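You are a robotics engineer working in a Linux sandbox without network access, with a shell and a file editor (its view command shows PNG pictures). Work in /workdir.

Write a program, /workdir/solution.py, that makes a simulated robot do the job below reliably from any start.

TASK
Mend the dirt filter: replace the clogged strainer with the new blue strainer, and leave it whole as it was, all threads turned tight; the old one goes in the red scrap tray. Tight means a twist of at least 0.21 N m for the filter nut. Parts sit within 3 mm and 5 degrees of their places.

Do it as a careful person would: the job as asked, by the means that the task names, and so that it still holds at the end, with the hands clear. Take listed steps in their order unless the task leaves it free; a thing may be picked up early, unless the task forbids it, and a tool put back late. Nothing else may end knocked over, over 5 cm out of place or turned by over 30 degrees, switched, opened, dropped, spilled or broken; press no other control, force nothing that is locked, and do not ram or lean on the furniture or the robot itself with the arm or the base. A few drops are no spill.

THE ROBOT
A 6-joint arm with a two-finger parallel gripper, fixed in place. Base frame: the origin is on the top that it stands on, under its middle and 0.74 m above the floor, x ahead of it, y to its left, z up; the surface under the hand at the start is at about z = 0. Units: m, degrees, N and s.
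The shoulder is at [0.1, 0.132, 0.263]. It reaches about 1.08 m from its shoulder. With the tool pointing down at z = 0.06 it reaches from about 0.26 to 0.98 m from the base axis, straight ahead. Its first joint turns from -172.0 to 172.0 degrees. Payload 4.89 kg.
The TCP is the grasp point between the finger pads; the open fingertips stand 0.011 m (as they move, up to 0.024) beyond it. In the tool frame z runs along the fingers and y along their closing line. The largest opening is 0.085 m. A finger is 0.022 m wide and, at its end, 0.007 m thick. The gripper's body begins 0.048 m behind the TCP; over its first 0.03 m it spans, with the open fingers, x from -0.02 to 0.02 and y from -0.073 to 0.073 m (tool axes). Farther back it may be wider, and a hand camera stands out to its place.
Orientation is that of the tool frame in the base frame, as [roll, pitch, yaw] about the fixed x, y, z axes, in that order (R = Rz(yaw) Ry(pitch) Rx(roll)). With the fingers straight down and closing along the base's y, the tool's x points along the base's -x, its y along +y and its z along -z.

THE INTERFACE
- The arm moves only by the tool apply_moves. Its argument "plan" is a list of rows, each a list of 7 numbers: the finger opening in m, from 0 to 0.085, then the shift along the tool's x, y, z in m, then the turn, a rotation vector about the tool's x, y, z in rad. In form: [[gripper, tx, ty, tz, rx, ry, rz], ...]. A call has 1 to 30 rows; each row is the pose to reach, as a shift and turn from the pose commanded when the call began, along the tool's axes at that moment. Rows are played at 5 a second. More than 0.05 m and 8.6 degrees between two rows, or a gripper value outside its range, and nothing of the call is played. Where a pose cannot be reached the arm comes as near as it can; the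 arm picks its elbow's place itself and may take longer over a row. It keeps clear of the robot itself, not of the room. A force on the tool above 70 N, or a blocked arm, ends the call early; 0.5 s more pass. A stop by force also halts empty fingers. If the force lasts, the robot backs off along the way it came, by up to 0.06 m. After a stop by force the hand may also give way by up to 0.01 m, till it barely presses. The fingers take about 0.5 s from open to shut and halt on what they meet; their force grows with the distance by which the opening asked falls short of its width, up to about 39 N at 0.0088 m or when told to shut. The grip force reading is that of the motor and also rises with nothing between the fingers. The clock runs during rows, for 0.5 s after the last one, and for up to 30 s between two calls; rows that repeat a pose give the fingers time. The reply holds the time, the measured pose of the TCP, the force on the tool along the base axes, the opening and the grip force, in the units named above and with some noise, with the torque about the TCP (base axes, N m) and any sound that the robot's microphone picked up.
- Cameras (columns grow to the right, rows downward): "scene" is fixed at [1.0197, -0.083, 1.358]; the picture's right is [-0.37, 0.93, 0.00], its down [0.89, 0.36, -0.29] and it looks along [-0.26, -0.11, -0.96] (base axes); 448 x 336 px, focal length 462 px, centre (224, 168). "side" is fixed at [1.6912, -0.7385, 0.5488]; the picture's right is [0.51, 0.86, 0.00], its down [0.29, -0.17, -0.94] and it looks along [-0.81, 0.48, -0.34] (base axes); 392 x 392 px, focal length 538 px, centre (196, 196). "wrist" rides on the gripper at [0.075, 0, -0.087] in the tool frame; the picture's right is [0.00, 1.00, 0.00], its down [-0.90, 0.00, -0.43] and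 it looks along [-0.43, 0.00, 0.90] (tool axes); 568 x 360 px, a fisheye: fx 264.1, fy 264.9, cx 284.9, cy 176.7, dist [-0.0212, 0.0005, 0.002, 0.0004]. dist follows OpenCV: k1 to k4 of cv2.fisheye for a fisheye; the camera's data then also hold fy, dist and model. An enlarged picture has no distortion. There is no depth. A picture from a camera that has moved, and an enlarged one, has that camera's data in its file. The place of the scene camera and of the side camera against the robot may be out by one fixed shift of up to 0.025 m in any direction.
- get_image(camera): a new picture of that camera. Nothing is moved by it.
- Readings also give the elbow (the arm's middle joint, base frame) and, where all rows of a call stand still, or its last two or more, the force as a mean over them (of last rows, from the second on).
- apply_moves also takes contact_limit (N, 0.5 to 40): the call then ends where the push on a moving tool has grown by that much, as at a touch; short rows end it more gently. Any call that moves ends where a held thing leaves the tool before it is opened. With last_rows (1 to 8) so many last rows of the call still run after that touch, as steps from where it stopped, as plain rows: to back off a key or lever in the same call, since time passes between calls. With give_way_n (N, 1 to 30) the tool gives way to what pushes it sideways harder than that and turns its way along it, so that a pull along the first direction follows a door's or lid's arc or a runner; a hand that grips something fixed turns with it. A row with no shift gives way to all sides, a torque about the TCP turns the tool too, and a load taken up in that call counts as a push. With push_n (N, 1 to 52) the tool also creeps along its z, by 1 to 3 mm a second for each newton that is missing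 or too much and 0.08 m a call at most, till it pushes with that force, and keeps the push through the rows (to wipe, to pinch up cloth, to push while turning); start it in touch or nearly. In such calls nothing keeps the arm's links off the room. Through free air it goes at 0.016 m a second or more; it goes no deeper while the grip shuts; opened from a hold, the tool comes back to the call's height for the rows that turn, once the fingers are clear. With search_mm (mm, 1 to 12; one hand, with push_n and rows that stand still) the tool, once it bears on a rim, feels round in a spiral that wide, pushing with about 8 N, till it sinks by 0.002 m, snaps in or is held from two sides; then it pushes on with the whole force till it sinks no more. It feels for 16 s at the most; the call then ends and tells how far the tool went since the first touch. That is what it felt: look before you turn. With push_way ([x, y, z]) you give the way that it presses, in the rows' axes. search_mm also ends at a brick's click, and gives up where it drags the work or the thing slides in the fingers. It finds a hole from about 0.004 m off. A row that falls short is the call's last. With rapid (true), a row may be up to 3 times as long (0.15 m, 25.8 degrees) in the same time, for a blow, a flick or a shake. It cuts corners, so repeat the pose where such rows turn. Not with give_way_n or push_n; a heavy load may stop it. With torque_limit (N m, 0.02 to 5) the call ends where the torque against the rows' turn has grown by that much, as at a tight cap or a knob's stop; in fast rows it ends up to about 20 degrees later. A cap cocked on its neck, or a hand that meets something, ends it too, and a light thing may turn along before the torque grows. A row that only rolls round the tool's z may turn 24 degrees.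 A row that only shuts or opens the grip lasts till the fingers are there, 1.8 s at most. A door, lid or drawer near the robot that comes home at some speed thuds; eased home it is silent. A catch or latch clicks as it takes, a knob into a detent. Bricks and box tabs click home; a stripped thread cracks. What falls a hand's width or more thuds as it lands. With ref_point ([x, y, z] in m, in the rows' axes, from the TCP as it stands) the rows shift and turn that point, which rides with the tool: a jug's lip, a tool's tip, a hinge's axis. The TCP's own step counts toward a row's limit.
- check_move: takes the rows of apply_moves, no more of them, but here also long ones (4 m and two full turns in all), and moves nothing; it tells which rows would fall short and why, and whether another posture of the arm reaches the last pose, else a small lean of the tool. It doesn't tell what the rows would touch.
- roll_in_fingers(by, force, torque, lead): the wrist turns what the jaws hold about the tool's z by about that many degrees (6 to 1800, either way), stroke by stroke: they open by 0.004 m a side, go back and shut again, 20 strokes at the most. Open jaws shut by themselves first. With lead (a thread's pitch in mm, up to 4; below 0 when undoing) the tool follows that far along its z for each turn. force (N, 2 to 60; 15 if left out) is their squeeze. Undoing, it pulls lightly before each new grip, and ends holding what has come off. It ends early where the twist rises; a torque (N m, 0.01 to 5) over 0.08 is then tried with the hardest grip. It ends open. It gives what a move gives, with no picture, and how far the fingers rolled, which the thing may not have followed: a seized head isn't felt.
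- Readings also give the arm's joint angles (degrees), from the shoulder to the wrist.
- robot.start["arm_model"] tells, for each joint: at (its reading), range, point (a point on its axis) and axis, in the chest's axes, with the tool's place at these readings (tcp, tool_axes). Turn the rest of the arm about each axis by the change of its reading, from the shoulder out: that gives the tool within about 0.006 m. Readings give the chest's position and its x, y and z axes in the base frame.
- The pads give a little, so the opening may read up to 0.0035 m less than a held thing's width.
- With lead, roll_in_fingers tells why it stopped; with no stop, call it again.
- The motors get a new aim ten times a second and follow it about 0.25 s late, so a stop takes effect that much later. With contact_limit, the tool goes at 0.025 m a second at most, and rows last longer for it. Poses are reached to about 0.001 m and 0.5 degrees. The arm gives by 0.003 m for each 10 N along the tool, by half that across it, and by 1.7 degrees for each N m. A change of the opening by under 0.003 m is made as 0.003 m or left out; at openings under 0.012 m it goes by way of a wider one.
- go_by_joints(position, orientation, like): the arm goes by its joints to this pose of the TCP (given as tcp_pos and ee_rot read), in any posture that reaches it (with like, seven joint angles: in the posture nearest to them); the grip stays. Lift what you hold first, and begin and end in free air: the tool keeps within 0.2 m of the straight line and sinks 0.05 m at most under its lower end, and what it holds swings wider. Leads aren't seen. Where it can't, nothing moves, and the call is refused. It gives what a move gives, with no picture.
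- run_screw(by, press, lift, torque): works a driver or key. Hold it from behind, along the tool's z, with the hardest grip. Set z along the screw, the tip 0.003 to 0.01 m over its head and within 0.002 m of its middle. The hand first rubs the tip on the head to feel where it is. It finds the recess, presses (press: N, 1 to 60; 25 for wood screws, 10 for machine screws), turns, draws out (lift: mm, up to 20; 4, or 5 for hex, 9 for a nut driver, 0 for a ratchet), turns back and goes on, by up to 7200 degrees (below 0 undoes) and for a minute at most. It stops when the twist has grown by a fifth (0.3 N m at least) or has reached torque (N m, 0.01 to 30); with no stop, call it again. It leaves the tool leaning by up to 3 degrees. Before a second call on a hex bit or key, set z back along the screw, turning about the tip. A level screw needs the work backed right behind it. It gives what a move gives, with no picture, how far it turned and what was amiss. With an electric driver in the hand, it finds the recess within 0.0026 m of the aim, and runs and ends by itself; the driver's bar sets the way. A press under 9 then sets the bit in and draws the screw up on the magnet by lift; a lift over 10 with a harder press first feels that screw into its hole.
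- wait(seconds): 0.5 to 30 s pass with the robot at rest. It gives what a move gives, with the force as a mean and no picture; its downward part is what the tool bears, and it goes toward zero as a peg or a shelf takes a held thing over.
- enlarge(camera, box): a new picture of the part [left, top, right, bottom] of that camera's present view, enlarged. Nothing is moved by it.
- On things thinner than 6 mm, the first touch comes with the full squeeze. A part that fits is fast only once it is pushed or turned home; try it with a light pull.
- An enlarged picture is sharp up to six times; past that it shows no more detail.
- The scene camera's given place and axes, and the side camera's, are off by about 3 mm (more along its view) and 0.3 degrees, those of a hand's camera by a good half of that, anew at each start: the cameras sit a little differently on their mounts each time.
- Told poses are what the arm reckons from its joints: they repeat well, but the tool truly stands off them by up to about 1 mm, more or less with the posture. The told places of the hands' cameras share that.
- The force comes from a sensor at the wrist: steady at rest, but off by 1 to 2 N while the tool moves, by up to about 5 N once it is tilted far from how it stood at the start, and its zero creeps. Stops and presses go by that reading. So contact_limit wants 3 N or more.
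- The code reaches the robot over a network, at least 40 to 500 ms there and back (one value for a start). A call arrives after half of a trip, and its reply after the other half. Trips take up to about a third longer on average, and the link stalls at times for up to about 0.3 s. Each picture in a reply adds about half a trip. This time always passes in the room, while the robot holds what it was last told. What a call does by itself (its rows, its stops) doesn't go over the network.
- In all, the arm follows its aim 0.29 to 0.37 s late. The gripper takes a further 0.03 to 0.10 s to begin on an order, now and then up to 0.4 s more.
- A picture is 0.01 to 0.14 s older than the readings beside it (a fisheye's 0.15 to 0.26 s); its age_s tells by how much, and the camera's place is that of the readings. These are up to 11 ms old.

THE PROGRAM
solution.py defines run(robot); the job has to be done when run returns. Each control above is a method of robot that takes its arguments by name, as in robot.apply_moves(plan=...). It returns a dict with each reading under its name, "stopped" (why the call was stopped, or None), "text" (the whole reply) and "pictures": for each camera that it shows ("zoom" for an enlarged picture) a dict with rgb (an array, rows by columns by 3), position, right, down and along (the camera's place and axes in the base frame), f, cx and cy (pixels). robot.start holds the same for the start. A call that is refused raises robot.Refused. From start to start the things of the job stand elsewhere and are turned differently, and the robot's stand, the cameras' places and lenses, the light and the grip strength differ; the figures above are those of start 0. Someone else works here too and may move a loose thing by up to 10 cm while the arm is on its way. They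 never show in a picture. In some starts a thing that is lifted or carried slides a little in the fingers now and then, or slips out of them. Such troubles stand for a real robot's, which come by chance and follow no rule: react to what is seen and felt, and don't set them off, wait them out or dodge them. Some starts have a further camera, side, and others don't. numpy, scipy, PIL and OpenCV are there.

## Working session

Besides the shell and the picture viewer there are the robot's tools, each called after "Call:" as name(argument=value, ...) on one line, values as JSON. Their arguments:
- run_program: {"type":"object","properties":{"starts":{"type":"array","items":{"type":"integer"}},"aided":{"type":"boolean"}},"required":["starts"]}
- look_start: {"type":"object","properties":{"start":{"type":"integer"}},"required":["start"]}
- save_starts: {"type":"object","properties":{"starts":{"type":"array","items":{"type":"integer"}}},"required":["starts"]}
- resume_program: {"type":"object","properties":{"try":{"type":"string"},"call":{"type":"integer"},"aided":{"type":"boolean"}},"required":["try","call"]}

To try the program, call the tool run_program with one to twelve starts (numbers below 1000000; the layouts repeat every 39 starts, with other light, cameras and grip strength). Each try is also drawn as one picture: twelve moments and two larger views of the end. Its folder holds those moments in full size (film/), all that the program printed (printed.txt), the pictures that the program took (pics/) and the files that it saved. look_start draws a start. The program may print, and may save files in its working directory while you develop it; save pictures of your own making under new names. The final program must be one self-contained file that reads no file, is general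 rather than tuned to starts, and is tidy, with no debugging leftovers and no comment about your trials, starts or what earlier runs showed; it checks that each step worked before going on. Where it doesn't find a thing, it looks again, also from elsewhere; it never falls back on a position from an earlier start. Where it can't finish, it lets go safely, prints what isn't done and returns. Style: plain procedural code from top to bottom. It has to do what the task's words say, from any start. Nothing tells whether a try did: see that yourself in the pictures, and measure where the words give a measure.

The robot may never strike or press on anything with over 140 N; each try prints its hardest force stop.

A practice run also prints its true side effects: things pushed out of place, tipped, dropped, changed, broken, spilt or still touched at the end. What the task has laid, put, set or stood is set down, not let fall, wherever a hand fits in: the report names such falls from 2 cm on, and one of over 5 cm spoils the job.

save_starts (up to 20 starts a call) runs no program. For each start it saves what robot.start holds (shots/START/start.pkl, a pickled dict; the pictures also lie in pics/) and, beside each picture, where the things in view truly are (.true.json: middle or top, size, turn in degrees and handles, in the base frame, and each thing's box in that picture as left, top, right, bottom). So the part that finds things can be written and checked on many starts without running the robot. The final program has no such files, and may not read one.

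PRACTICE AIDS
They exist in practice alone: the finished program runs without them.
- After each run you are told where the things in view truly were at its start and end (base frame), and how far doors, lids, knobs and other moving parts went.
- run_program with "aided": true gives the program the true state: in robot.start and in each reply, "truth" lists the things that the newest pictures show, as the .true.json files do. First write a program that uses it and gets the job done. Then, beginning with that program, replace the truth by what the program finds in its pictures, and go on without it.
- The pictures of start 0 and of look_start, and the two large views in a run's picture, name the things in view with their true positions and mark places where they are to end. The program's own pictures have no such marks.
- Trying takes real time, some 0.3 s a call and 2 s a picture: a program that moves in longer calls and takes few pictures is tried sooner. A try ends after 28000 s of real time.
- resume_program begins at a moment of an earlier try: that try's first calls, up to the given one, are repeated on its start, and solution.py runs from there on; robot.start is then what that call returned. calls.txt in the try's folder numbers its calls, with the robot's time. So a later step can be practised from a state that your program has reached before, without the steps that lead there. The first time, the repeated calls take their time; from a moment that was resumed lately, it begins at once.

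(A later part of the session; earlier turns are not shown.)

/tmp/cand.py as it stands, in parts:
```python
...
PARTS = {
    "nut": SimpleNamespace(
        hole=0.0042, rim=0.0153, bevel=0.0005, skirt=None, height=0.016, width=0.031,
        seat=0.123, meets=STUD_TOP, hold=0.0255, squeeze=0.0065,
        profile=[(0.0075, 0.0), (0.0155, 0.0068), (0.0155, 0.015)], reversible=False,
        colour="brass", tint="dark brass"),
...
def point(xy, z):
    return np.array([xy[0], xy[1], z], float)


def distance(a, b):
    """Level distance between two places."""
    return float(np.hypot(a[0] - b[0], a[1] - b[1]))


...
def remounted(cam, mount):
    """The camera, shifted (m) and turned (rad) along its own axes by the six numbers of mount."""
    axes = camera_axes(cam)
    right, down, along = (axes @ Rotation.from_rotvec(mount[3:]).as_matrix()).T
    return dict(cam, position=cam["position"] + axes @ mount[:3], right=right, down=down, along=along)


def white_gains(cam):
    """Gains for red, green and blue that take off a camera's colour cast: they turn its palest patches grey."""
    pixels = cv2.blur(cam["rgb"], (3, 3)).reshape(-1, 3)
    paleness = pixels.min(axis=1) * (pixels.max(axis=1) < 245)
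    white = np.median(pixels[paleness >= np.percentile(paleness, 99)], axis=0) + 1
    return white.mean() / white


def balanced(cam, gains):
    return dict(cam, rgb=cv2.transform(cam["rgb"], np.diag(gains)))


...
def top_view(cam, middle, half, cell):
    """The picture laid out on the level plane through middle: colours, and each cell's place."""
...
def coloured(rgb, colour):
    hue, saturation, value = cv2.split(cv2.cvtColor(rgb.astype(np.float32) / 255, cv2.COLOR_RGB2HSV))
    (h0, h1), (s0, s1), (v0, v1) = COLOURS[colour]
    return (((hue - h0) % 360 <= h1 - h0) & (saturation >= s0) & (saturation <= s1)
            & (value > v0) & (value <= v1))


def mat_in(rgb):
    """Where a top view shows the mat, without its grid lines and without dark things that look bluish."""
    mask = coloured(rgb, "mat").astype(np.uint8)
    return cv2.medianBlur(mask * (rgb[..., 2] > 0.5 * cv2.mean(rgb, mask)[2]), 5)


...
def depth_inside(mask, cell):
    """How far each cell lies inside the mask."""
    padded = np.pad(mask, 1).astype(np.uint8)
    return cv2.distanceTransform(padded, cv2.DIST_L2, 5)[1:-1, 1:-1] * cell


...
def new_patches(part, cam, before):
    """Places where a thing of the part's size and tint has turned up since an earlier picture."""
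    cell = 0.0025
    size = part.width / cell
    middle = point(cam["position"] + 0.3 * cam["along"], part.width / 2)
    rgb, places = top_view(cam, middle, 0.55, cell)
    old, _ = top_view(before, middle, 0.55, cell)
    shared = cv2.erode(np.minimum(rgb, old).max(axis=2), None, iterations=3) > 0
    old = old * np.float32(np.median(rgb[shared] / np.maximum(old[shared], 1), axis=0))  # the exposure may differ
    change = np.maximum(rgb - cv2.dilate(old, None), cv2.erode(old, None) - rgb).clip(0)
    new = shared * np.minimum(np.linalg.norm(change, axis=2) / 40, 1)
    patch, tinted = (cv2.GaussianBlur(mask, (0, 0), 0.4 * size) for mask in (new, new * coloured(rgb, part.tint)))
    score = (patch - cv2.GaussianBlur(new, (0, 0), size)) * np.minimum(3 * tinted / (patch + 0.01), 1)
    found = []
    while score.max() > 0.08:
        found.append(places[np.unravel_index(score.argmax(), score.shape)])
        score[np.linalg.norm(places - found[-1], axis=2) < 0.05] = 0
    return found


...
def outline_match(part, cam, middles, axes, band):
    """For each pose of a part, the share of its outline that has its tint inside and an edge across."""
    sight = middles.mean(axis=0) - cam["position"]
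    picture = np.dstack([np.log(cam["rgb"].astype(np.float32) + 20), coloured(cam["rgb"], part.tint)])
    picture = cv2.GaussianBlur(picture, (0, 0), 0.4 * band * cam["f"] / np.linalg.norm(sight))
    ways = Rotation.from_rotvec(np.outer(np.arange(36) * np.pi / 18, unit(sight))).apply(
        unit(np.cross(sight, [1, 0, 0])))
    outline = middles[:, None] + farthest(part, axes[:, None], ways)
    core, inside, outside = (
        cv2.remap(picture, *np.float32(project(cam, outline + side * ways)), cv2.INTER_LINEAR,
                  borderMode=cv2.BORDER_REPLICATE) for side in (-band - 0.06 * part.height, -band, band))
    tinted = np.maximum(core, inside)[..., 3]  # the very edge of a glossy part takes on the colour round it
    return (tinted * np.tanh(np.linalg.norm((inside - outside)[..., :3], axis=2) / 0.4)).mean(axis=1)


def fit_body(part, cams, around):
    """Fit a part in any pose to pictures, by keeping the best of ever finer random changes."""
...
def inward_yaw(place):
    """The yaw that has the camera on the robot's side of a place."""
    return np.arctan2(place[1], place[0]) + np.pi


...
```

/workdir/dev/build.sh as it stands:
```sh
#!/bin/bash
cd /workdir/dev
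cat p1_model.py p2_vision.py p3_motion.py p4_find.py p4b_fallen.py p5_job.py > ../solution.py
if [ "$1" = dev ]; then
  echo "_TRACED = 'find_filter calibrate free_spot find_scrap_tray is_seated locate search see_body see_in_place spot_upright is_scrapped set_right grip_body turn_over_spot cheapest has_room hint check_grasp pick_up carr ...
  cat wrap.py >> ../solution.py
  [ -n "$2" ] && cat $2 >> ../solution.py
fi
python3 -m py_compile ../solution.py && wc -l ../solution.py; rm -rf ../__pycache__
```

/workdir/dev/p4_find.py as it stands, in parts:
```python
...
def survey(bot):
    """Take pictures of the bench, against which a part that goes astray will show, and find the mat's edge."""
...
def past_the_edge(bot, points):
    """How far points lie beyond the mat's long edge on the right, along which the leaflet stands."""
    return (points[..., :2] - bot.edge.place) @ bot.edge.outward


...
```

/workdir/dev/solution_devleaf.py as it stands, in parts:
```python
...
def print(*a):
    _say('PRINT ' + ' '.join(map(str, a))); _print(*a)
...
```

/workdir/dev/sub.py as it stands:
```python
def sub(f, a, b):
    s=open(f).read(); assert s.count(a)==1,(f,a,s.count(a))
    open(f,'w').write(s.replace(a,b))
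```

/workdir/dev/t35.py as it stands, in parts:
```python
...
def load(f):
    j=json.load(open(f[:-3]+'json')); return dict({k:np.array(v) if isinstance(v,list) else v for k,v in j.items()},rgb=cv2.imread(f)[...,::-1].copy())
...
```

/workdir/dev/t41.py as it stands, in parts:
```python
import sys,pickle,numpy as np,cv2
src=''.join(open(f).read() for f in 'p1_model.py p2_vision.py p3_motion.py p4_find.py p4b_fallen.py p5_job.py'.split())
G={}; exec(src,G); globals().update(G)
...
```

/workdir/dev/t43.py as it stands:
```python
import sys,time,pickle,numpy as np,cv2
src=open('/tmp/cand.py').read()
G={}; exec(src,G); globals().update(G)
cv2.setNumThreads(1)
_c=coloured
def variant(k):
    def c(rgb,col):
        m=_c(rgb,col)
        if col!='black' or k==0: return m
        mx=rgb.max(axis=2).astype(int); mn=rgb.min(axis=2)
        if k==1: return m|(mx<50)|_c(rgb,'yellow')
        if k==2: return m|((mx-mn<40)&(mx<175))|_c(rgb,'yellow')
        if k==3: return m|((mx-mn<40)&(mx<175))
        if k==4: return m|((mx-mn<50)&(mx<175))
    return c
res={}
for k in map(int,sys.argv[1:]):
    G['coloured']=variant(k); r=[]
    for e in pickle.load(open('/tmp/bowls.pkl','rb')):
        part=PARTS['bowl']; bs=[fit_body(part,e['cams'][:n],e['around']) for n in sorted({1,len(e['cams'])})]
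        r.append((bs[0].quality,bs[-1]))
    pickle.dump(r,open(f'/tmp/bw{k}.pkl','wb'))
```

```bash
cd /workdir/dev && sleep 45; cat > t44.py <<'E'
import sys,pickle,os,numpy as np
G={}; exec(open('/tmp/cand.py').read(),G); globals().update(G)
E=pickle.load(open('/tmp/bowls.pkl','rb')); ks=[k for k in range(9) if os.path.exists(f'/tmp/bw{k}.pkl')]
R={k:pickle.load(open(f'/tmp/bw{k}.pkl','rb')) for k in ks}
for want in (True,False):
  for i,e in enumerate(E):
    t=e['t']; pos=t is not None and distance(t['centre'],e['around'])<0.03
    if pos!=want: continue
    near=t is not None and distance(t['centre'],e['around'])<0.07
    if not pos and (near or max(R[k][i][0] for k in ks)<0.5): continue
    print('+' if pos else '-',e['run'][:13],e['n'],len(e['cams']),t and t.get('tilt') if pos else round(distance(e['around'],e['stud']),2),' | '.join(f"{R[k][i][0]:.2f} {R[k][i][1].quality:.2f}"+(f" e{np.linalg.norm(R[k][i][1].middle-t['centre'])*1000:.0f} t{np.degrees(np.arccos(R[k][i][1].axis[2])):.0f} y{np.degrees(np.arctan2(*R[k][i][1].axis[1::-1])):.0f}" if pos else '') for k in ks))
E
python t44.py
```

```text
+ 014_40 0 3 180 0.94 0.67 e4 t9 y78 | 0.94 0.77 e7 t176 y-133 | 0.99 0.77 e8 t176 y-136 | 0.95 0.70 e4 t9 y76
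+ 014_42 0 3 22 0.95 0.62 e6 t15 y59 | 0.95 0.58 e75 t99 y83 | 0.96 0.60 e58 t73 y162 | 0.94 0.58 e6 t15 y60
+ 014_43 0 3 90 0.89 0.84 e2 t89 y-124 | 0.91 0.85 e2 t89 y-124 | 0.92 0.87 e2 t90 y-124 | 0.89 0.87 e2 t89 y-124
+ 014_46 0 3 14 0.96 0.51 e49 t109 y-108 | 0.97 0.56 e55 t102 y-151 | 0.96 0.80 e1 t15 y137 | 0.96 0.51 e51 t109 y-110
+ 014_51 0 3 90 0.92 0.88 e2 t90 y-162 | 0.96 0.90 e2 t91 y-163 | 0.96 0.91 e2 t90 y-162 | 0.96 0.90 e1 t91 y-162
+ 014_53 0 3 54 0.90 0.55 e34 t102 y93 | 0.94 0.57 e25 t88 y22 | 0.93 0.54 e45 t74 y-73 | 0.95 0.55 e18 t74 y-61
+ 014_54 0 3 12 0.85 0.73 e1 t13 y19 | 0.76 0.76 e1 t13 y20 | 0.78 0.77 e1 t13 y17 | 0.78 0.76 e1 t12 y19
+ 014_55 0 3 88 0.96 0.86 e1 t89 y139 | 0.96 0.86 e1 t88 y139 | 0.96 0.87 e1 t89 y139 | 0.96 0.86 e1 t88 y139
+ 014_57 0 3 90 0.92 0.78 e1 t91 y6 | 0.92 0.79 e1 t90 y6 | 0.94 0.78 e1 t90 y6 | 0.93 0.78 e1 t92 y6
+ 022_start87 243 3 90 0.90 0.84 e1 t92 y80 | 0.89 0.85 e1 t91 y80 | 0.90 0.87 e1 t91 y80 | 0.91 0.87 e1 t91 y80
+ 022_start87 309 3 90 0.91 0.85 e1 t91 y80 | 0.91 0.85 e1 t92 y80 | 0.91 0.86 e1 t91 y80 | 0.91 0.86 e2 t90 y80
+ 023_start119 224 3 0 0.87 0.65 e6 t178 y-2 | 0.88 0.72 e5 t179 y-18 | 0.89 0.73 e6 t179 y-36 | 0.89 0.68 e1 t2 y169
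+ 023_start124 123 3 90 0.91 0.83 e2 t93 y106 | 0.91 0.85 e2 t93 y106 | 0.93 0.90 e2 t90 y107 | 0.93 0.90 e2 t89 y107
+ 023_start124 167 3 90 0.93 0.88 e1 t91 y150 | 0.93 0.87 e2 t90 y150 | 0.93 0.88 e1 t90 y150 | 0.93 0.88 e1 t90 y150
+ 023_start124 311 3 90 0.89 0.78 e2 t90 y-110 | 0.91 0.81 e2 t92 y-111 | 0.93 0.82 e2 t92 y-111 | 0.93 0.83 e2 t92 y-111
+ 023_start124 351 3 90 0.90 0.80 e1 t91 y178 | 0.90 0.80 e1 t93 y178 | 0.90 0.85 e2 t88 y179 | 0.91 0.85 e2 t88 y179
+ 024_start156 289 3 90 0.79 0.73 e6 t86 y-30 | 0.87 0.80 e5 t85 y-30 | 0.87 0.81 e2 t88 y151 | 0.87 0.81 e1 t86 y152
+ 024_start156 327 3 90 0.90 0.77 e1 t90 y139 | 0.90 0.81 e2 t92 y139 | 0.91 0.83 e1 t90 y140 | 0.91 0.83 e2 t89 y139
+ 024_start156 370 3 0 0.87 0.66 e4 t8 y-157 | 0.89 0.73 e3 t7 y104 | 0.90 0.76 e5 t178 y-27 | 0.90 0.69 e3 t6 y-151
+ 026_start159 271 3 0 0.85 0.66 e2 t7 y161 | 0.89 0.73 e1 t4 y160 | 0.91 0.74 e1 t3 y166 | 0.89 0.69 e3 t7 y110
+ 032_start20 261 3 180 0.97 0.68 e1 t4 y145 | 0.98 0.77 e6 t176 y-38 | 0.97 0.79 e7 t177 y-43 | 0.96 0.72 e1 t3 y135
+ 032_start20 298 3 180 0.98 0.70 e2 t2 y139 | 0.98 0.77 e8 t177 y-50 | 0.98 0.79 e7 t177 y-47 | 0.97 0.74 e1 t3 y136
+ 032_start20 328 3 90 0.94 0.91 e1 t88 y-105 | 0.94 0.91 e2 t91 y-104 | 0.94 0.92 e2 t91 y-104 | 0.94 0.92 e1 t90 y-104
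+ 032_start20 356 3 90 0.95 0.90 e2 t90 y-103 | 0.95 0.90 e2 t90 y-103 | 0.95 0.92 e2 t91 y-102 | 0.95 0.92 e2 t91 y-103
+ 034_start63 125 3 90 0.90 0.80 e2 t88 y155 | 0.90 0.81 e2 t88 y155 | 0.90 0.81 e2 t87 y155 | 0.90 0.81 e2 t88 y155
+ 034_start63 168 3 0 0.90 0.67 e3 t4 y133 | 0.89 0.74 e4 t8 y138 | 0.89 0.75 e3 t7 y-114 | 0.89 0.71 e7 t178 y6
+ 034_start63 195 3 90 0.96 0.90 e2 t91 y92 | 0.95 0.90 e2 t90 y92 | 0.95 0.90 e2 t90 y92 | 0.95 0.90 e2 t90 y92
+ 034_start63 234 3 90 0.91 0.89 e3 t91 y-6 | 0.90 0.89 e3 t92 y-6 | 0.92 0.90 e3 t91 y-6 | 0.92 0.90 e2 t91 y-6
+ 034_start98 125 3 12 0.88 0.64 e10 t172 y-88 | 0.94 0.73 e3 t6 y36 | 0.95 0.75 e3 t7 y33 | 0.90 0.68 e4 t7 y71
+ 035_start61 260 3 90 0.93 0.85 e1 t93 y12 | 0.93 0.88 e0 t91 y12 | 0.94 0.92 e1 t91 y13 | 0.94 0.91 e1 t90 y13
+ 036_start171 252 3 90 0.95 0.84 e2 t89 y3 | 0.95 0.85 e3 t90 y3 | 0.95 0.89 e2 t90 y3 | 0.95 0.88 e3 t90 y2
+ 036_start171 300 3 90 0.94 0.84 e1 t89 y5 | 0.94 0.87 e1 t89 y5 | 0.94 0.89 e2 t89 y5 | 0.94 0.89 e2 t89 y5
+ 037_start201 483 3 90 0.87 0.80 e1 t90 y-136 | 0.87 0.82 e2 t89 y-137 | 0.87 0.83 e1 t89 y-136 | 0.88 0.83 e1 t89 y-136
+ 037_start201 534 3 90 0.93 0.80 e1 t89 y-123 | 0.93 0.84 e1 t89 y-122 | 0.93 0.87 e1 t89 y-123 | 0.93 0.87 e1 t90 y-122
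+ 037_start203 247 3 90 0.94 0.80 e2 t91 y-92 | 0.93 0.84 e2 t90 y-92 | 0.93 0.90 e2 t87 y-93 | 0.93 0.91 e2 t87 y-93
+ 039_start90 249 3 0 0.89 0.68 e8 t174 y-59 | 0.92 0.76 e1 t1 y-157 | 0.95 0.78 e6 t179 y-51 | 0.94 0.70 e2 t3 y140
+ 041_start208 168 3 90 0.95 0.84 e2 t90 y18 | 0.95 0.86 e1 t90 y18 | 0.96 0.87 e2 t90 y18 | 0.96 0.87 e1 t90 y18
+ 041_start211 168 3 90 0.92 0.76 e1 t88 y21 | 0.94 0.83 e2 t91 y20 | 0.94 0.83 e2 t87 y21 | 0.94 0.83 e2 t91 y20
+ 041_start212 166 3 90 0.96 0.92 e3 t90 y14 | 0.96 0.92 e2 t90 y14 | 0.97 0.93 e2 t91 y14 | 0.96 0.94 e2 t90 y14
+ 041_start213 169 3 90 0.95 0.92 e2 t90 y-1 | 0.95 0.93 e2 t90 y-1 | 0.95 0.93 e2 t90 y-2 | 0.96 0.93 e2 t90 y-1
+ 041_start216 183 3 90 0.96 0.84 e2 t91 y42 | 0.95 0.85 e1 t92 y42 | 0.96 0.87 e1 t90 y42 | 0.96 0.87 e1 t92 y42
+ 041_start37 173 3 90 0.85 0.64 e3 t91 y59 | 0.85 0.66 e2 t90 y59 | 0.96 0.83 e2 t91 y59 | 0.96 0.83 e2 t88 y60
+ 042_start137 166 3 90 0.95 0.88 e1 t91 y-32 | 0.95 0.88 e2 t91 y-32 | 0.94 0.88 e2 t91 y-32 | 0.94 0.88 e2 t92 y-32
+ 042_start141 153 3 90 0.82 0.75 e3 t90 y25 | 0.80 0.82 e2 t89 y25 | 0.82 0.83 e2 t90 y24 | 0.82 0.83 e2 t90 y24
+ 042_start141 206 3 90 0.90 0.78 e2 t90 y30 | 0.90 0.85 e3 t91 y30 | 0.93 0.91 e2 t91 y30 | 0.93 0.90 e2 t91 y30
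+ 042_start143 178 3 90 0.90 0.80 e0 t92 y161 | 0.90 0.81 e0 t93 y161 | 0.91 0.83 e1 t91 y162 | 0.91 0.83 e1 t91 y161
+ 042_start33 219 3 90 0.96 0.83 e1 t90 y22 | 0.96 0.83 e1 t90 y22 | 0.96 0.83 e1 t90 y22 | 0.96 0.83 e2 t90 y22
+ 042_start37 244 3 90 0.86 0.60 e5 t80 y-121 | 0.89 0.71 e2 t91 y60 | 0.96 0.88 e2 t88 y62 | 0.94 0.88 e2 t88 y61
+ 042_start37 295 3 90 0.86 0.59 e5 t81 y-121 | 0.86 0.72 e2 t90 y60 | 0.95 0.88 e2 t91 y61 | 0.94 0.88 e2 t91 y60
+ 042_start37 337 3 90 0.82 0.59 e4 t90 y-20 | 0.83 0.59 e3 t88 y-20 | 0.92 0.86 e1 t88 y160 | 0.94 0.86 e2 t88 y161
+ 042_start37 391 1 180 0.60 0.60 e33 t173 y-18 | 0.97 0.97 e11 t168 y-23 | 0.97 0.97 e13 t14 y152 | 0.97 0.97 e13 t168 y-20
+ 042_start37 433 3 180 0.74 0.43 e72 t167 y-22 | 0.97 0.74 e7 t177 y-24 | 0.97 0.77 e7 t177 y-30 | 0.97 0.66 e5 t12 y-156
- 022_start87 276 3 0.0 0.73 0.49 | 0.76 0.58 | 0.77 0.58 | 0.74 0.48
- 022_start87 285 1 0.34 0.54 0.54 | 0.48 0.48 | 0.54 0.54 | 0.54 0.54
- 022_start87 288 2 0.01 0.64 0.55 | 0.82 0.68 | 0.85 0.69 | 0.66 0.50
- 022_start87 294 3 0.06 0.65 0.49 | 0.75 0.53 | 0.77 0.52 | 0.70 0.46
- 022_start87 342 3 0.0 0.74 0.46 | 0.77 0.53 | 0.78 0.54 | 0.72 0.47
- 022_start87 351 1 0.34 0.58 0.58 | 0.52 0.52 | 0.53 0.53 | 0.53 0.53
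- 022_start87 354 3 0.01 0.70 0.46 | 0.83 0.56 | 0.83 0.57 | 0.70 0.51
- 022_start87 366 3 0.06 0.65 0.47 | 0.76 0.56 | 0.82 0.55 | 0.66 0.47
- 037_start201 441 1 0.84 0.71 0.71 | 0.71 0.71 | 0.67 0.67 | 0.67 0.67
- 037_start201 453 2 0.87 0.72 0.48 | 0.72 0.48 | 0.69 0.51 | 0.69 0.51
- 037_start201 462 1 0.73 0.57 0.57 | 0.57 0.57 | 0.58 0.58 | 0.58 0.58
- 037_start201 477 2 0.0 0.74 0.52 | 0.82 0.66 | 0.78 0.65 | 0.76 0.52
- 042_start171 229 3 0.18 0.74 0.70 | 0.74 0.74 | 0.74 0.76 | 0.75 0.76
- 042_start171 546 3 0.22 0.87 0.63 | 0.93 0.74 | 0.93 0.77 | 0.94 0.70
- 042_start37 286 1 0.0 0.64 0.64 | 0.69 0.69 | 0.69 0.69 | 0.63 0.63
- 042_start37 403 1 0.87 0.51 0.51 | 0.51 0.51 | 0.49 0.49 | 0.49 0.49
- 042_start37 421 1 0.0 0.62 0.62 | 0.68 0.68 | 0.65 0.65 | 0.61 0.61
- 042_start37 427 1 0.04 0.56 0.56 | 0.71 0.71 | 0.69 0.69 | 0.62 0.62
- 042_start37 451 2 0.89 0.66 0.43 | 0.66 0.41 | 0.69 0.45 | 0.69 0.45
- 042_start37 487 1 0.0 0.49 0.49 | 0.57 0.57 | 0.57 0.57 | 0.56 0.56
```

```bash
cd /workdir/dev && pkill -f t43.py; python - <<'E'
import pickle,numpy as np,re,cv2
r=pickle.load(open('/tmp/res_v4.pkl','rb'))
print(sorted([(round(x['q'],2),x['name'],x['n'],round(x['err']),round(x['low'],3)) for x in r if not x['pos'] and x['n']>1])[::-1][:10])
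G={}; exec(open('/tmp/cand.py').read(),G); globals().update(G)
d='../runs/042_start214'; un=lambda c:dict(c,rgb=cv2.imdecode(c['rgb'],1))
rec=pickle.load(open(d+'/replies.pkl','rb')); g=white_gains(un(rec[0][1]['pictures']['wrist']))
num=np.array(re.findall(r'-?\d+\.\d*',[l for l in open(d+'/log.txt') if l.startswith('< calibrate')][0]),float)
print(fit_body(PARTS['clogged strainer'],[balanced(remounted(un(rec[n][1]['pictures']['zoom']),num[:6]/1000),g) for n in (255,258,261)],np.array([0.6236,-0.2828,0.0175])))
Ls=pickle.load(open('/tmp/layouts.pkl','rb')); o=[]
for k,L in sorted(Ls.items()):
    rgb,_=top_view(L['cams'][1],point(L['stud'],0),0.4,0.004); m=depth_inside(mat_in(rgb),0.004)>0.01
    o.append((int(np.percentile(np.ptp(rgb[m],axis=1),10)),int(np.median(rgb[m].max(axis=1)))))
print(sorted(o))
E
```

```text
[(0.91, 'ring magnet', 3, 64, np.float64(-0.012)), (0.9, 'nut', 3, -1, np.float64(-0.014)), (0.89, 'nut', 3, -1, np.float64(-0.014)), (0.83, 'bowl', 3, 4, np.float64(-0.001)), (0.83, 'bowl', 3, 3, np.float64(-0.001)), (0.81, 'nut', 3, -1, np.float64(-0.008)), (0.78, 'nut', 3, -1, np.float64(-0.013)), (0.76, 'nut', 3, -1, np.float64(-0.013)), (0.74, 'bowl', 2, 5, np.float64(-0.006)), (0.67, 'ring magnet', 3, 343, np.float64(0.021))]
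namespace(middle=array([ 0.63128463, -0.28945954,  0.01586478]), axis=array([ 0.50661847,  0.86082774, -0.04809698]), quality=0.8655449748039246)
[(53, 128), (56, 131), (56, 148), (57, 137), (59, 137), (61, 143), (62, 151), (62, 154), (64, 137), (64, 142), (65, 143), (65, 153), (65, 169), (66, 164), (67, 160), (68, 161), (68, 162), (69, 156), (69, 162), (69, 187), (70, 158), (70, 166), (73, 161), (73, 165), (74, 168), (77, 174), (78, 169), (78, 192), (80, 181), (81, 180), (83, 199), (86, 177)]
```

```bash
cd /workdir/dev && python - <<'E'
from sub import sub
sub('p2_vision.py','''def mat_in(rgb):
''','''def has_tint(part, rgb):
    """Where a picture may show some side of a part. A glossy black takes on a little of any colour."""
    greyish = (np.ptp(rgb, axis=2) < 40) & (rgb.max(axis=2) < 175)
    return coloured(rgb, part.tint) | (greyish & (part.tint == "black"))


def mat_in(rgb):
''')
sub('p2_vision.py','new * coloured(rgb, part.tint)','new * has_tint(part, rgb)')
sub('p2_vision.py','coloured(cam["rgb"], part.tint)])','has_tint(part, cam["rgb"])])')
E
cat p1_model.py p2_vision.py p3_motion.py p4_find.py p4b_fallen.py p5_job.py > /tmp/cand.py
python - <<'E'
import glob,re,pickle,numpy as np
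G={}; exec(open('/tmp/cand.py').read(),G); globals().update(G)
Ls=pickle.load(open('/tmp/layouts.pkl','rb'))
for d in sorted(glob.glob('/workdir/runs/042_*')):
    s=int(d.split('start')[1]); L=Ls[s%39]
    bot=SimpleNamespace(column=L['column'],stud=L['stud'],yaw=inward_yaw(L['stud'])); it_=iter(L['cams']); G['look_down_from']=lambda *a:next(it_); survey(bot)
    o=[];last=None
    for l in open(d+'/log.txt'):
        if l.startswith('< search'): last=np.array(re.findall(r'-?\d+\.\d*',l)[:3],float)
        if l.startswith('> set_right'): o.append((l.split("'")[1][:4],round(float(past_the_edge(bot,last)),2)))
    print(s,o)
E
```

```text
137 [('bowl', -0.05), ('clog', -0.05)]
141 [('bowl', -0.08), ('bowl', -0.32), ('clog', -0.06)]
142 [('ring', -0.08), ('clog', -0.12), ('ring', -0.3), ('ring', -0.29), ('seal', 0.03)]
143 [('bowl', -0.05), ('clog', -0.07)]
145 [('seal', -0.03), ('ring', -0.03), ('clog', -0.09), ('clog', -0.36)]
171 [('nut', -0.12), ('nut', -0.3), ('bowl', -0.14), ('clog', -0.13), ('clog', -0.28), ('clog', -0.41), ('nut', -0.29), ('nut', -0.29)]
197 [('nut', -0.15), ('nut', -0.15), ('nut', -0.15), ('clog', -0.11)]
206 [('seal', -0.01), ('ring', -0.02), ('clog', -0.08), ('clog', -0.22)]
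214 [('ring', -0.1)]
29 [('ring', -0.08), ('clog', -0.03)]
33 [('nut', -0.01), ('bowl', -0.03), ('clog', -0.05)]
37 [('nut', -0.0), ('bowl', -0.08), ('bowl', -0.09)]
```

```bash
cd /workdir/dev && ./build.sh && mkdir -p bak8 && cp p*.py bak8/ && cp ../solution.py solution_043.py && awk 'length>120' ../solution.py | wc -l; grep -nE "truth|pickle|open\(|_say" ../solution.py; python -m pyflakes ../solution.py 2>&1 | head
```

```text
1429 ../solution.py
0
python3.13: No module named pyflakes
```

Call:
run_program(starts=[69,70,71,72,73,74,75,76,77,174,175,176])

```text
start 69: the program ran to its end; ended at 485 s after 317 calls; force stops 0; side effects: none; picture: runs/043_start69/film.png
truly, at the start (base frame, m): filter head middle [0.59, -0.025, 0.066], turned 158.0 degrees; blue strainer middle [0.349, 0.088, 0.027], turned 131.0 degrees; filter bowl middle [0.59, -0.025, 0.08], turned 158.0 degrees; seal collar middle [0.59, -0.025, 0.118], turned 158.0 degrees; filter nut middle [0.59, -0.025, 0.131], turned 158.0 degrees; scrap top [0.86, -0.233, 0.004], turned 142.0 degrees; dirt filter leaflet middle [0.368, -0.216, 0.133], turned 142.0 degrees
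truly, at the end (base frame, m): filter head middle [0.59, -0.025, 0.066], turned 158.0 degrees; blue strainer middle [0.589, -0.025, 0.069], turned 132.0 degrees; filter bowl middle [0.591, -0.025, 0.08], turned 159.0 degrees; seal collar middle [0.59, -0.025, 0.118], turned 156.0 degrees; filter nut middle [0.59, -0.025, 0.131], turned -159.0 degrees; clogged strainer middle [0.859, -0.232, 0.027], turned 159.0 degrees; scrap top [0.861, -0.233, 0.004], turned 142.0 degrees; dirt filter leaflet middle [0.368, -0.216, 0.133], turned 142.0 degrees; spares tray middle [0.349, 0.088, 0.007], turned 131.0 degrees
Done: the blue strainer is in, the nut is tight and the clogged strainer is in the scrap tray.

start 70: the program ran to its end; ended at 585 s after 328 calls; force stops 0; side effects: none; picture: runs/043_start70/film.png
truly, at the start (base frame, m): filter head middle [0.488, -0.061, 0.066], turned 155.0 degrees; blue strainer middle [0.24, 0.081, 0.027], turned 134.0 degrees; filter bowl middle [0.488, -0.061, 0.08], turned 155.0 degrees; seal collar middle [0.488, -0.061, 0.118], turned 155.0 degrees; filter nut middle [0.488, -0.061, 0.131], turned 155.0 degrees; scrap top [0.767, -0.283, 0.004], turned 141.0 degrees; dirt filter leaflet middle [0.306, -0.264, 0.133], turned 139.0 degrees
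truly, at the end (base frame, m): filter head middle [0.487, -0.061, 0.066], turned 155.0 degrees; blue strainer middle [0.488, -0.061, 0.069], turned 134.0 degrees; filter bowl middle [0.488, -0.061, 0.08], turned 156.0 degrees; seal collar middle [0.488, -0.061, 0.118], turned 150.0 degrees; filter nut middle [0.487, -0.061, 0.131], turned -169.0 degrees; clogged strainer middle [0.765, -0.283, 0.027], turned 153.0 degrees; scrap top [0.767, -0.283, 0.004], turned 141.0 degrees; dirt filter leaflet middle [0.306, -0.264, 0.133], turned 139.0 degrees
Done: the blue strainer is in, the nut is tight and the clogged strainer is in the scrap tray.

start 71: the program ran to its end; ended at 534 s after 323 calls; force stops 0; side effects: none; picture: runs/043_start71/film.png
truly, at the start (base frame, m): filter head middle [0.608, -0.089, 0.066], turned 101.0 degrees; blue strainer middle [0.35, 0.034, 0.027], turned 154.0 degrees; filter bowl middle [0.608, -0.089, 0.08], turned 101.0 degrees; seal collar middle [0.608, -0.089, 0.118], turned 101.0 degrees; filter nut middle [0.608, -0.089, 0.131], turned 101.0 degrees; scrap top [0.833, -0.39, 0.004], turned 134.0 degrees; dirt filter leaflet middle [0.371, -0.311, 0.133], turned 128.0 degrees
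truly, at the end (base frame, m): filter head middle [0.608, -0.089, 0.066], turned 101.0 degrees; blue strainer middle [0.608, -0.09, 0.069], turned 156.0 degrees; filter bowl middle [0.608, -0.089, 0.08], turned 98.0 degrees; seal collar middle [0.608, -0.089, 0.118], turned 104.0 degrees; filter nut middle [0.608, -0.089, 0.131], turned 147.0 degrees; clogged strainer middle [0.832, -0.39, 0.027], turned 100.0 degrees; scrap top [0.833, -0.39, 0.004], turned 134.0 degrees; dirt filter leaflet middle [0.371, -0.311, 0.133], turned 128.0 degrees
Done: the blue strainer is in, the nut is tight and the clogged strainer is in the scrap tray.

start 72: the program ran to its end; ended at 455 s after 326 calls; force stops 0; side effects: none; picture: runs/043_start72/film.png
truly, at the start (base frame, m): filter head middle [0.504, -0.056, 0.066], turned 131.0 degrees; blue strainer middle [0.326, 0.046, 0.027], turned 115.0 degrees; filter bowl middle [0.504, -0.056, 0.08], turned 131.0 degrees; seal collar middle [0.504, -0.056, 0.118], turned 131.0 degrees; filter nut middle [0.504, -0.056, 0.131], turned 131.0 degrees; scrap top [0.75, -0.394, 0.004], turned 128.0 degrees; dirt filter leaflet middle [0.288, -0.256, 0.133], turned 120.0 degrees; spares tray middle [0.326, 0.046, 0.007], turned 115.0 degrees
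truly, at the end (base frame, m): filter head middle [0.504, -0.056, 0.066], turned 131.0 degrees; filter bowl middle [0.505, -0.056, 0.08], turned 130.0 degrees; seal collar middle [0.505, -0.056, 0.118], turned 131.0 degrees; filter nut middle [0.504, -0.056, 0.131], turned -169.0 degrees; clogged strainer middle [0.748, -0.393, 0.027], turned 130.0 degrees; scrap top [0.75, -0.394, 0.004], turned 128.0 degrees; dirt filter leaflet middle [0.288, -0.256, 0.133], turned 120.0 degrees; spares tray middle [0.326, 0.046, 0.007], turned 115.0 degrees
Done: the blue strainer is in, the nut is tight and the clogged strainer is in the scrap tray.

start 73: the program ran to its end; ended at 474 s after 319 calls; force stops 0; side effects: none; picture: runs/043_start73/film.png
truly, at the start (base frame, m): filter head middle [0.275, -0.474, 0.066], turned 95.0 degrees; blue strainer middle [0.26, -0.238, 0.027], turned 81.0 degrees; filter bowl middle [0.275, -0.474, 0.08], turned 95.0 degrees; seal collar middle [0.275, -0.474, 0.118], turned 95.0 degrees; filter nut middle [0.275, -0.474, 0.131], turned 95.0 degrees; scrap top [0.303, -0.849, 0.004], turned 89.0 degrees; spares tray middle [0.26, -0.238, 0.007], turned 81.0 degrees
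truly, at the end (base frame, m): filter head middle [0.275, -0.474, 0.066], turned 95.0 degrees; blue strainer middle [0.276, -0.474, 0.069], turned 81.0 degrees; filter bowl middle [0.275, -0.474, 0.08], turned 95.0 degrees; seal collar middle [0.276, -0.474, 0.118], turned 97.0 degrees; filter nut middle [0.275, -0.474, 0.131], turned 137.0 degrees; clogged strainer middle [0.303, -0.847, 0.027], turned 97.0 degrees; scrap top [0.303, -0.85, 0.004], turned 89.0 degrees; dirt filter leaflet middle [0.028, -0.513, 0.133], turned 79.0 degrees; spares tray middle [0.26, -0.238, 0.007], turned 81.0 degrees
Done: the blue strainer is in, the nut is tight and the clogged strainer is in the scrap tray.

start 74: the program ran to its end; ended at 476 s after 329 calls; force stops 0; side effects: none; picture: runs/043_start74/film.png
truly, at the start (base frame, m): filter head middle [0.603, -0.062, 0.066], turned 139.0 degrees; blue strainer middle [0.366, 0.029, 0.027], turned 124.0 degrees; filter bowl middle [0.603, -0.062, 0.08], turned 139.0 degrees; seal collar middle [0.603, -0.062, 0.118], turned 139.0 degrees; filter nut middle [0.603, -0.062, 0.131], turned 139.0 degrees; scrap top [0.87, -0.369, 0.004], turned 137.0 degrees; dirt filter leaflet middle [0.447, -0.393, 0.133], turned 138.0 degrees
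truly, at the end (base frame, m): filter head middle [0.603, -0.062, 0.066], turned 139.0 degrees; blue strainer middle [0.602, -0.062, 0.069], turned 127.0 degrees; filter bowl middle [0.603, -0.061, 0.08], turned 139.0 degrees; seal collar middle [0.602, -0.061, 0.118], turned 140.0 degrees; filter nut middle [0.603, -0.062, 0.131], turned 150.0 degrees; clogged strainer middle [0.869, -0.368, 0.027], turned 139.0 degrees; scrap top [0.87, -0.369, 0.004], turned 137.0 degrees; spares tray middle [0.366, 0.029, 0.007], turned 124.0 degrees
Done: the blue strainer is in, the nut is tight and the clogged strainer is in the scrap tray.

start 75: the program ran to its end; ended at 634 s after 384 calls; force stops 0; side effects: none; picture: runs/043_start75/film.png
truly, at the start (base frame, m): filter head middle [0.044, 0.554, 0.066], turned -119.0 degrees; blue strainer middle [-0.044, 0.339, 0.027], turned -140.0 degrees; filter bowl middle [0.044, 0.554, 0.08], turned -119.0 degrees; seal collar middle [0.044, 0.554, 0.118], turned -119.0 degrees; filter nut middle [0.044, 0.554, 0.131], turned -119.0 degrees; scrap top [0.338, 0.838, 0.004], turned -133.0 degrees; spares tray middle [-0.044, 0.339, 0.007], turned -140.0 degrees
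truly, at the end (base frame, m): filter head middle [0.044, 0.554, 0.066], turned -119.0 degrees; blue strainer middle [0.045, 0.554, 0.069], turned -140.0 degrees; filter bowl middle [0.044, 0.555, 0.08], turned -118.0 degrees; seal collar middle [0.045, 0.554, 0.118], turned -114.0 degrees; filter nut middle [0.044, 0.554, 0.131], turned -65.0 degrees; clogged strainer middle [0.337, 0.837, 0.027], turned -118.0 degrees; scrap top [0.338, 0.839, 0.004], turned -133.0 degrees; dirt filter leaflet middle [0.233, 0.326, 0.133], turned -131.0 degrees; spares tray middle [-0.044, 0.339, 0.007], turned -140.0 degrees
the fingers did not close on the ring magnet; trying again
the ring magnet slipped out of the fingers; trying again
Done: the blue strainer is in, the nut is tight and the clogged strainer is in the scrap tray.

start 76: the program ran to its end; ended at 535 s after 355 calls; force stops 0; side effects: none; picture: runs/043_start76/film.png
truly, at the start (base frame, m): filter head middle [0.437, -0.028, 0.066], turned 157.0 degrees; blue strainer middle [0.283, 0.088, 0.027], turned 142.0 degrees; filter bowl middle [0.437, -0.028, 0.08], turned 157.0 degrees; seal collar middle [0.437, -0.028, 0.118], turned 157.0 degrees; filter nut middle [0.437, -0.028, 0.131], turned 157.0 degrees; scrap top [0.775, -0.27, 0.004], turned 140.0 degrees; dirt filter leaflet middle [0.314, -0.252, 0.133], turned 133.0 degrees
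truly, at the end (base frame, m): filter head middle [0.437, -0.028, 0.066], turned 157.0 degrees; blue strainer middle [0.437, -0.028, 0.069], turned 142.0 degrees; filter bowl middle [0.437, -0.028, 0.08], turned 157.0 degrees; seal collar middle [0.437, -0.028, 0.118], turned 155.0 degrees; filter nut middle [0.437, -0.028, 0.131], turned -171.0 degrees; clogged strainer middle [0.774, -0.27, 0.027], turned 162.0 degrees; scrap top [0.775, -0.27, 0.004], turned 140.0 degrees; dirt filter leaflet middle [0.314, -0.252, 0.133], turned 133.0 degrees; spares tray middle [0.283, 0.088, 0.007], turned 142.0 degrees
the clogged strainer slipped out of the fingers; trying again
Done: the blue strainer is in, the nut is tight and the clogged strainer is in the scrap tray.

start 77: the program ran to its end; ended at 716 s after 466 calls; force stops 0; side effects: none; picture: runs/043_start77/film.png
truly, at the start (base frame, m): filter head middle [0.571, -0.194, 0.066], turned 126.0 degrees; blue strainer middle [0.375, -0.074, 0.027], turned 139.0 degrees; filter bowl middle [0.571, -0.194, 0.08], turned 126.0 degrees; seal collar middle [0.571, -0.194, 0.118], turned 126.0 degrees; filter nut middle [0.571, -0.194, 0.131], turned 126.0 degrees; scrap top [0.795, -0.514, 0.004], turned 129.0 degrees; dirt filter leaflet middle [0.337, -0.423, 0.133], turned 130.0 degrees; red scrap tray middle [0.795, -0.514, 0.015], turned 129.0 degrees; spares tray middle [0.375, -0.074, 0.007], turned 139.0 degrees
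truly, at the end (base frame, m): filter head middle [0.571, -0.194, 0.066], turned 126.0 degrees; blue strainer middle [0.57, -0.194, 0.069], turned 161.0 degrees; filter bowl middle [0.571, -0.194, 0.08], turned -66.0 degrees; seal collar middle [0.571, -0.193, 0.118], turned 171.0 degrees; filter nut middle [0.571, -0.194, 0.131], turned 180.0 degrees; clogged strainer middle [0.794, -0.512, 0.027], turned 126.0 degrees; scrap top [0.795, -0.514, 0.004], turned 129.0 degrees; dirt filter leaflet middle [0.337, -0.423, 0.133], turned 130.0 degrees; spares tray middle [0.375, -0.074, 0.007], turned 139.0 degrees
the seal collar slipped out of the fingers; trying again
the bowl slipped out of the fingers; trying again
Done: the blue strainer is in, the nut is tight and the clogged strainer is in the scrap tray.

start 174: the program ran to its end; ended at 533 s after 334 calls; force stops 0; side effects: none; picture: runs/043_start174/film.png
truly, at the start (base frame, m): filter head middle [0.445, -0.218, 0.066], turned 161.0 degrees; blue strainer middle [0.193, -0.231, 0.027], turned 166.0 degrees; filter bowl middle [0.445, -0.218, 0.08], turned 161.0 degrees; seal collar middle [0.445, -0.218, 0.118], turned 161.0 degrees; filter nut middle [0.445, -0.218, 0.131], turned 161.0 degrees; scrap top [0.838, -0.233, 0.004], turned 174.0 degrees; dirt filter leaflet middle [0.323, -0.494, 0.133], turned -176.0 degrees
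truly, at the end (base frame, m): filter head middle [0.445, -0.218, 0.066], turned 161.0 degrees; blue strainer middle [0.445, -0.218, 0.069], turned 167.0 degrees; filter bowl middle [0.445, -0.218, 0.08], turned 161.0 degrees; seal collar middle [0.445, -0.218, 0.118], turned 162.0 degrees; filter nut middle [0.445, -0.218, 0.131], turned -146.0 degrees; clogged strainer middle [0.839, -0.234, 0.027], turned 162.0 degrees; scrap top [0.838, -0.233, 0.004], turned 174.0 degrees; dirt filter leaflet middle [0.323, -0.494, 0.133], turned -176.0 degrees; spares tray middle [0.193, -0.232, 0.007], turned 166.0 degrees
Done: the blue strainer is in, the nut is tight and the clogged strainer is in the scrap tray.

start 175: the program ran to its end; ended at 506 s after 325 calls; force stops 0; side effects: none; picture: runs/043_start175/film.png
truly, at the start (base frame, m): filter head middle [0.611, -0.127, 0.066], turned 116.0 degrees; blue strainer middle [0.362, 0.027, 0.027], turned 148.0 degrees; filter bowl middle [0.611, -0.127, 0.08], turned 116.0 degrees; filter nut middle [0.611, -0.127, 0.131], turned 116.0 degrees; scrap top [0.806, -0.422, 0.004], turned 130.0 degrees
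truly, at the end (base frame, m): filter head middle [0.611, -0.127, 0.066], turned 116.0 degrees; blue strainer middle [0.611, -0.127, 0.069], turned 149.0 degrees; filter bowl middle [0.612, -0.127, 0.08], turned 116.0 degrees; filter nut middle [0.611, -0.127, 0.131], turned 145.0 degrees; clogged strainer middle [0.805, -0.421, 0.027], turned 116.0 degrees; scrap top [0.806, -0.422, 0.004], turned 130.0 degrees; dirt filter leaflet middle [0.38, -0.351, 0.133], turned 142.0 degrees
Done: the blue strainer is in, the nut is tight and the clogged strainer is in the scrap tray.

start 176: the program ran to its end; ended at 536 s after 338 calls; force stops 0; side effects: none; picture: runs/043_start176/film.png
truly, at the start (base frame, m): filter head middle [0.272, -0.493, 0.066], turned 135.0 degrees; blue strainer middle [0.06, -0.379, 0.027], turned 138.0 degrees; filter bowl middle [0.272, -0.493, 0.08], turned 135.0 degrees; seal collar middle [0.272, -0.493, 0.118], turned 135.0 degrees; filter nut middle [0.272, -0.493, 0.131], turned 135.0 degrees; scrap top [0.559, -0.716, 0.004], turned 142.0 degrees; spares tray middle [0.06, -0.379, 0.007], turned 138.0 degrees
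truly, at the end (base frame, m): filter head middle [0.272, -0.493, 0.066], turned 135.0 degrees; blue strainer middle [0.272, -0.494, 0.069], turned 138.0 degrees; filter bowl middle [0.273, -0.493, 0.08], turned 134.0 degrees; seal collar middle [0.272, -0.493, 0.118], turned 141.0 degrees; filter nut middle [0.272, -0.493, 0.131], turned 177.0 degrees; clogged strainer middle [0.556, -0.716, 0.027], turned 137.0 degrees; scrap top [0.559, -0.716, 0.004], turned 142.0 degrees; dirt filter leaflet middle [0.002, -0.607, 0.133], turned 139.0 degrees; spares tray middle [0.06, -0.379, 0.007], turned 138.0 degrees
the clogged strainer slipped out of the fingers; trying again
Done: the blue strainer is in, the nut is tight and the clogged strainer is in the scrap tray.
```

```bash
cd /workdir; ls runs/043_start72 runs/043_start72/film; python - <<'E'
import glob,cv2,numpy as np
ims=[]
for s in [69,70,71,72,73,74,75,76,77,174,175,176]:
    z=sorted(glob.glob(f'runs/043_start{s}/pics/*zoom*.png'))
    a=[cv2.resize(cv2.imread(f),(200,200)) for f in z[-2:]]
    im=np.hstack(a); cv2.putText(im,str(s),(4,20),0,0.7,(0,255,255),2); ims.append(im)
cv2.imwrite('/tmp/v.png',np.vstack([np.hstack(ims[i:i+3]) for i in range(0,12,3)]))
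E
tail -22 runs/043_start74/calls.txt | cut -c1-200
```

```text
runs/043_start72:
calls.txt
film
film.png
pics
printed.txt
solution.py

runs/043_start72/film:
00_0s.png
01_25s.png
02_48s.png
03_80s.png
04_108s.png
05_135s.png
06_159s.png
07_199s.png
08_247s.png
09_307s.png
10_383s.png
11_455s.png
308 451.6 s apply_moves
309 452.9 s apply_moves
310 454.6 s apply_moves
311 455.5 s apply_moves
312 456.4 s apply_moves
313 457.7 s apply_moves
314 458.6 s apply_moves
315 459.5 s apply_moves
316 461.0 s apply_moves
317 462.1 s wait
318 462.1 s enlarge
319 462.3 s check_move
320 463.2 s apply_moves
321 466.1 s apply_moves
322 467.4 s apply_moves
323 468.5 s wait
324 468.5 s enlarge
325 470.1 s apply_moves
326 471.2 s wait
327 471.2 s get_image
328 473.0 s apply_moves
329 475.5 s apply_moves
```

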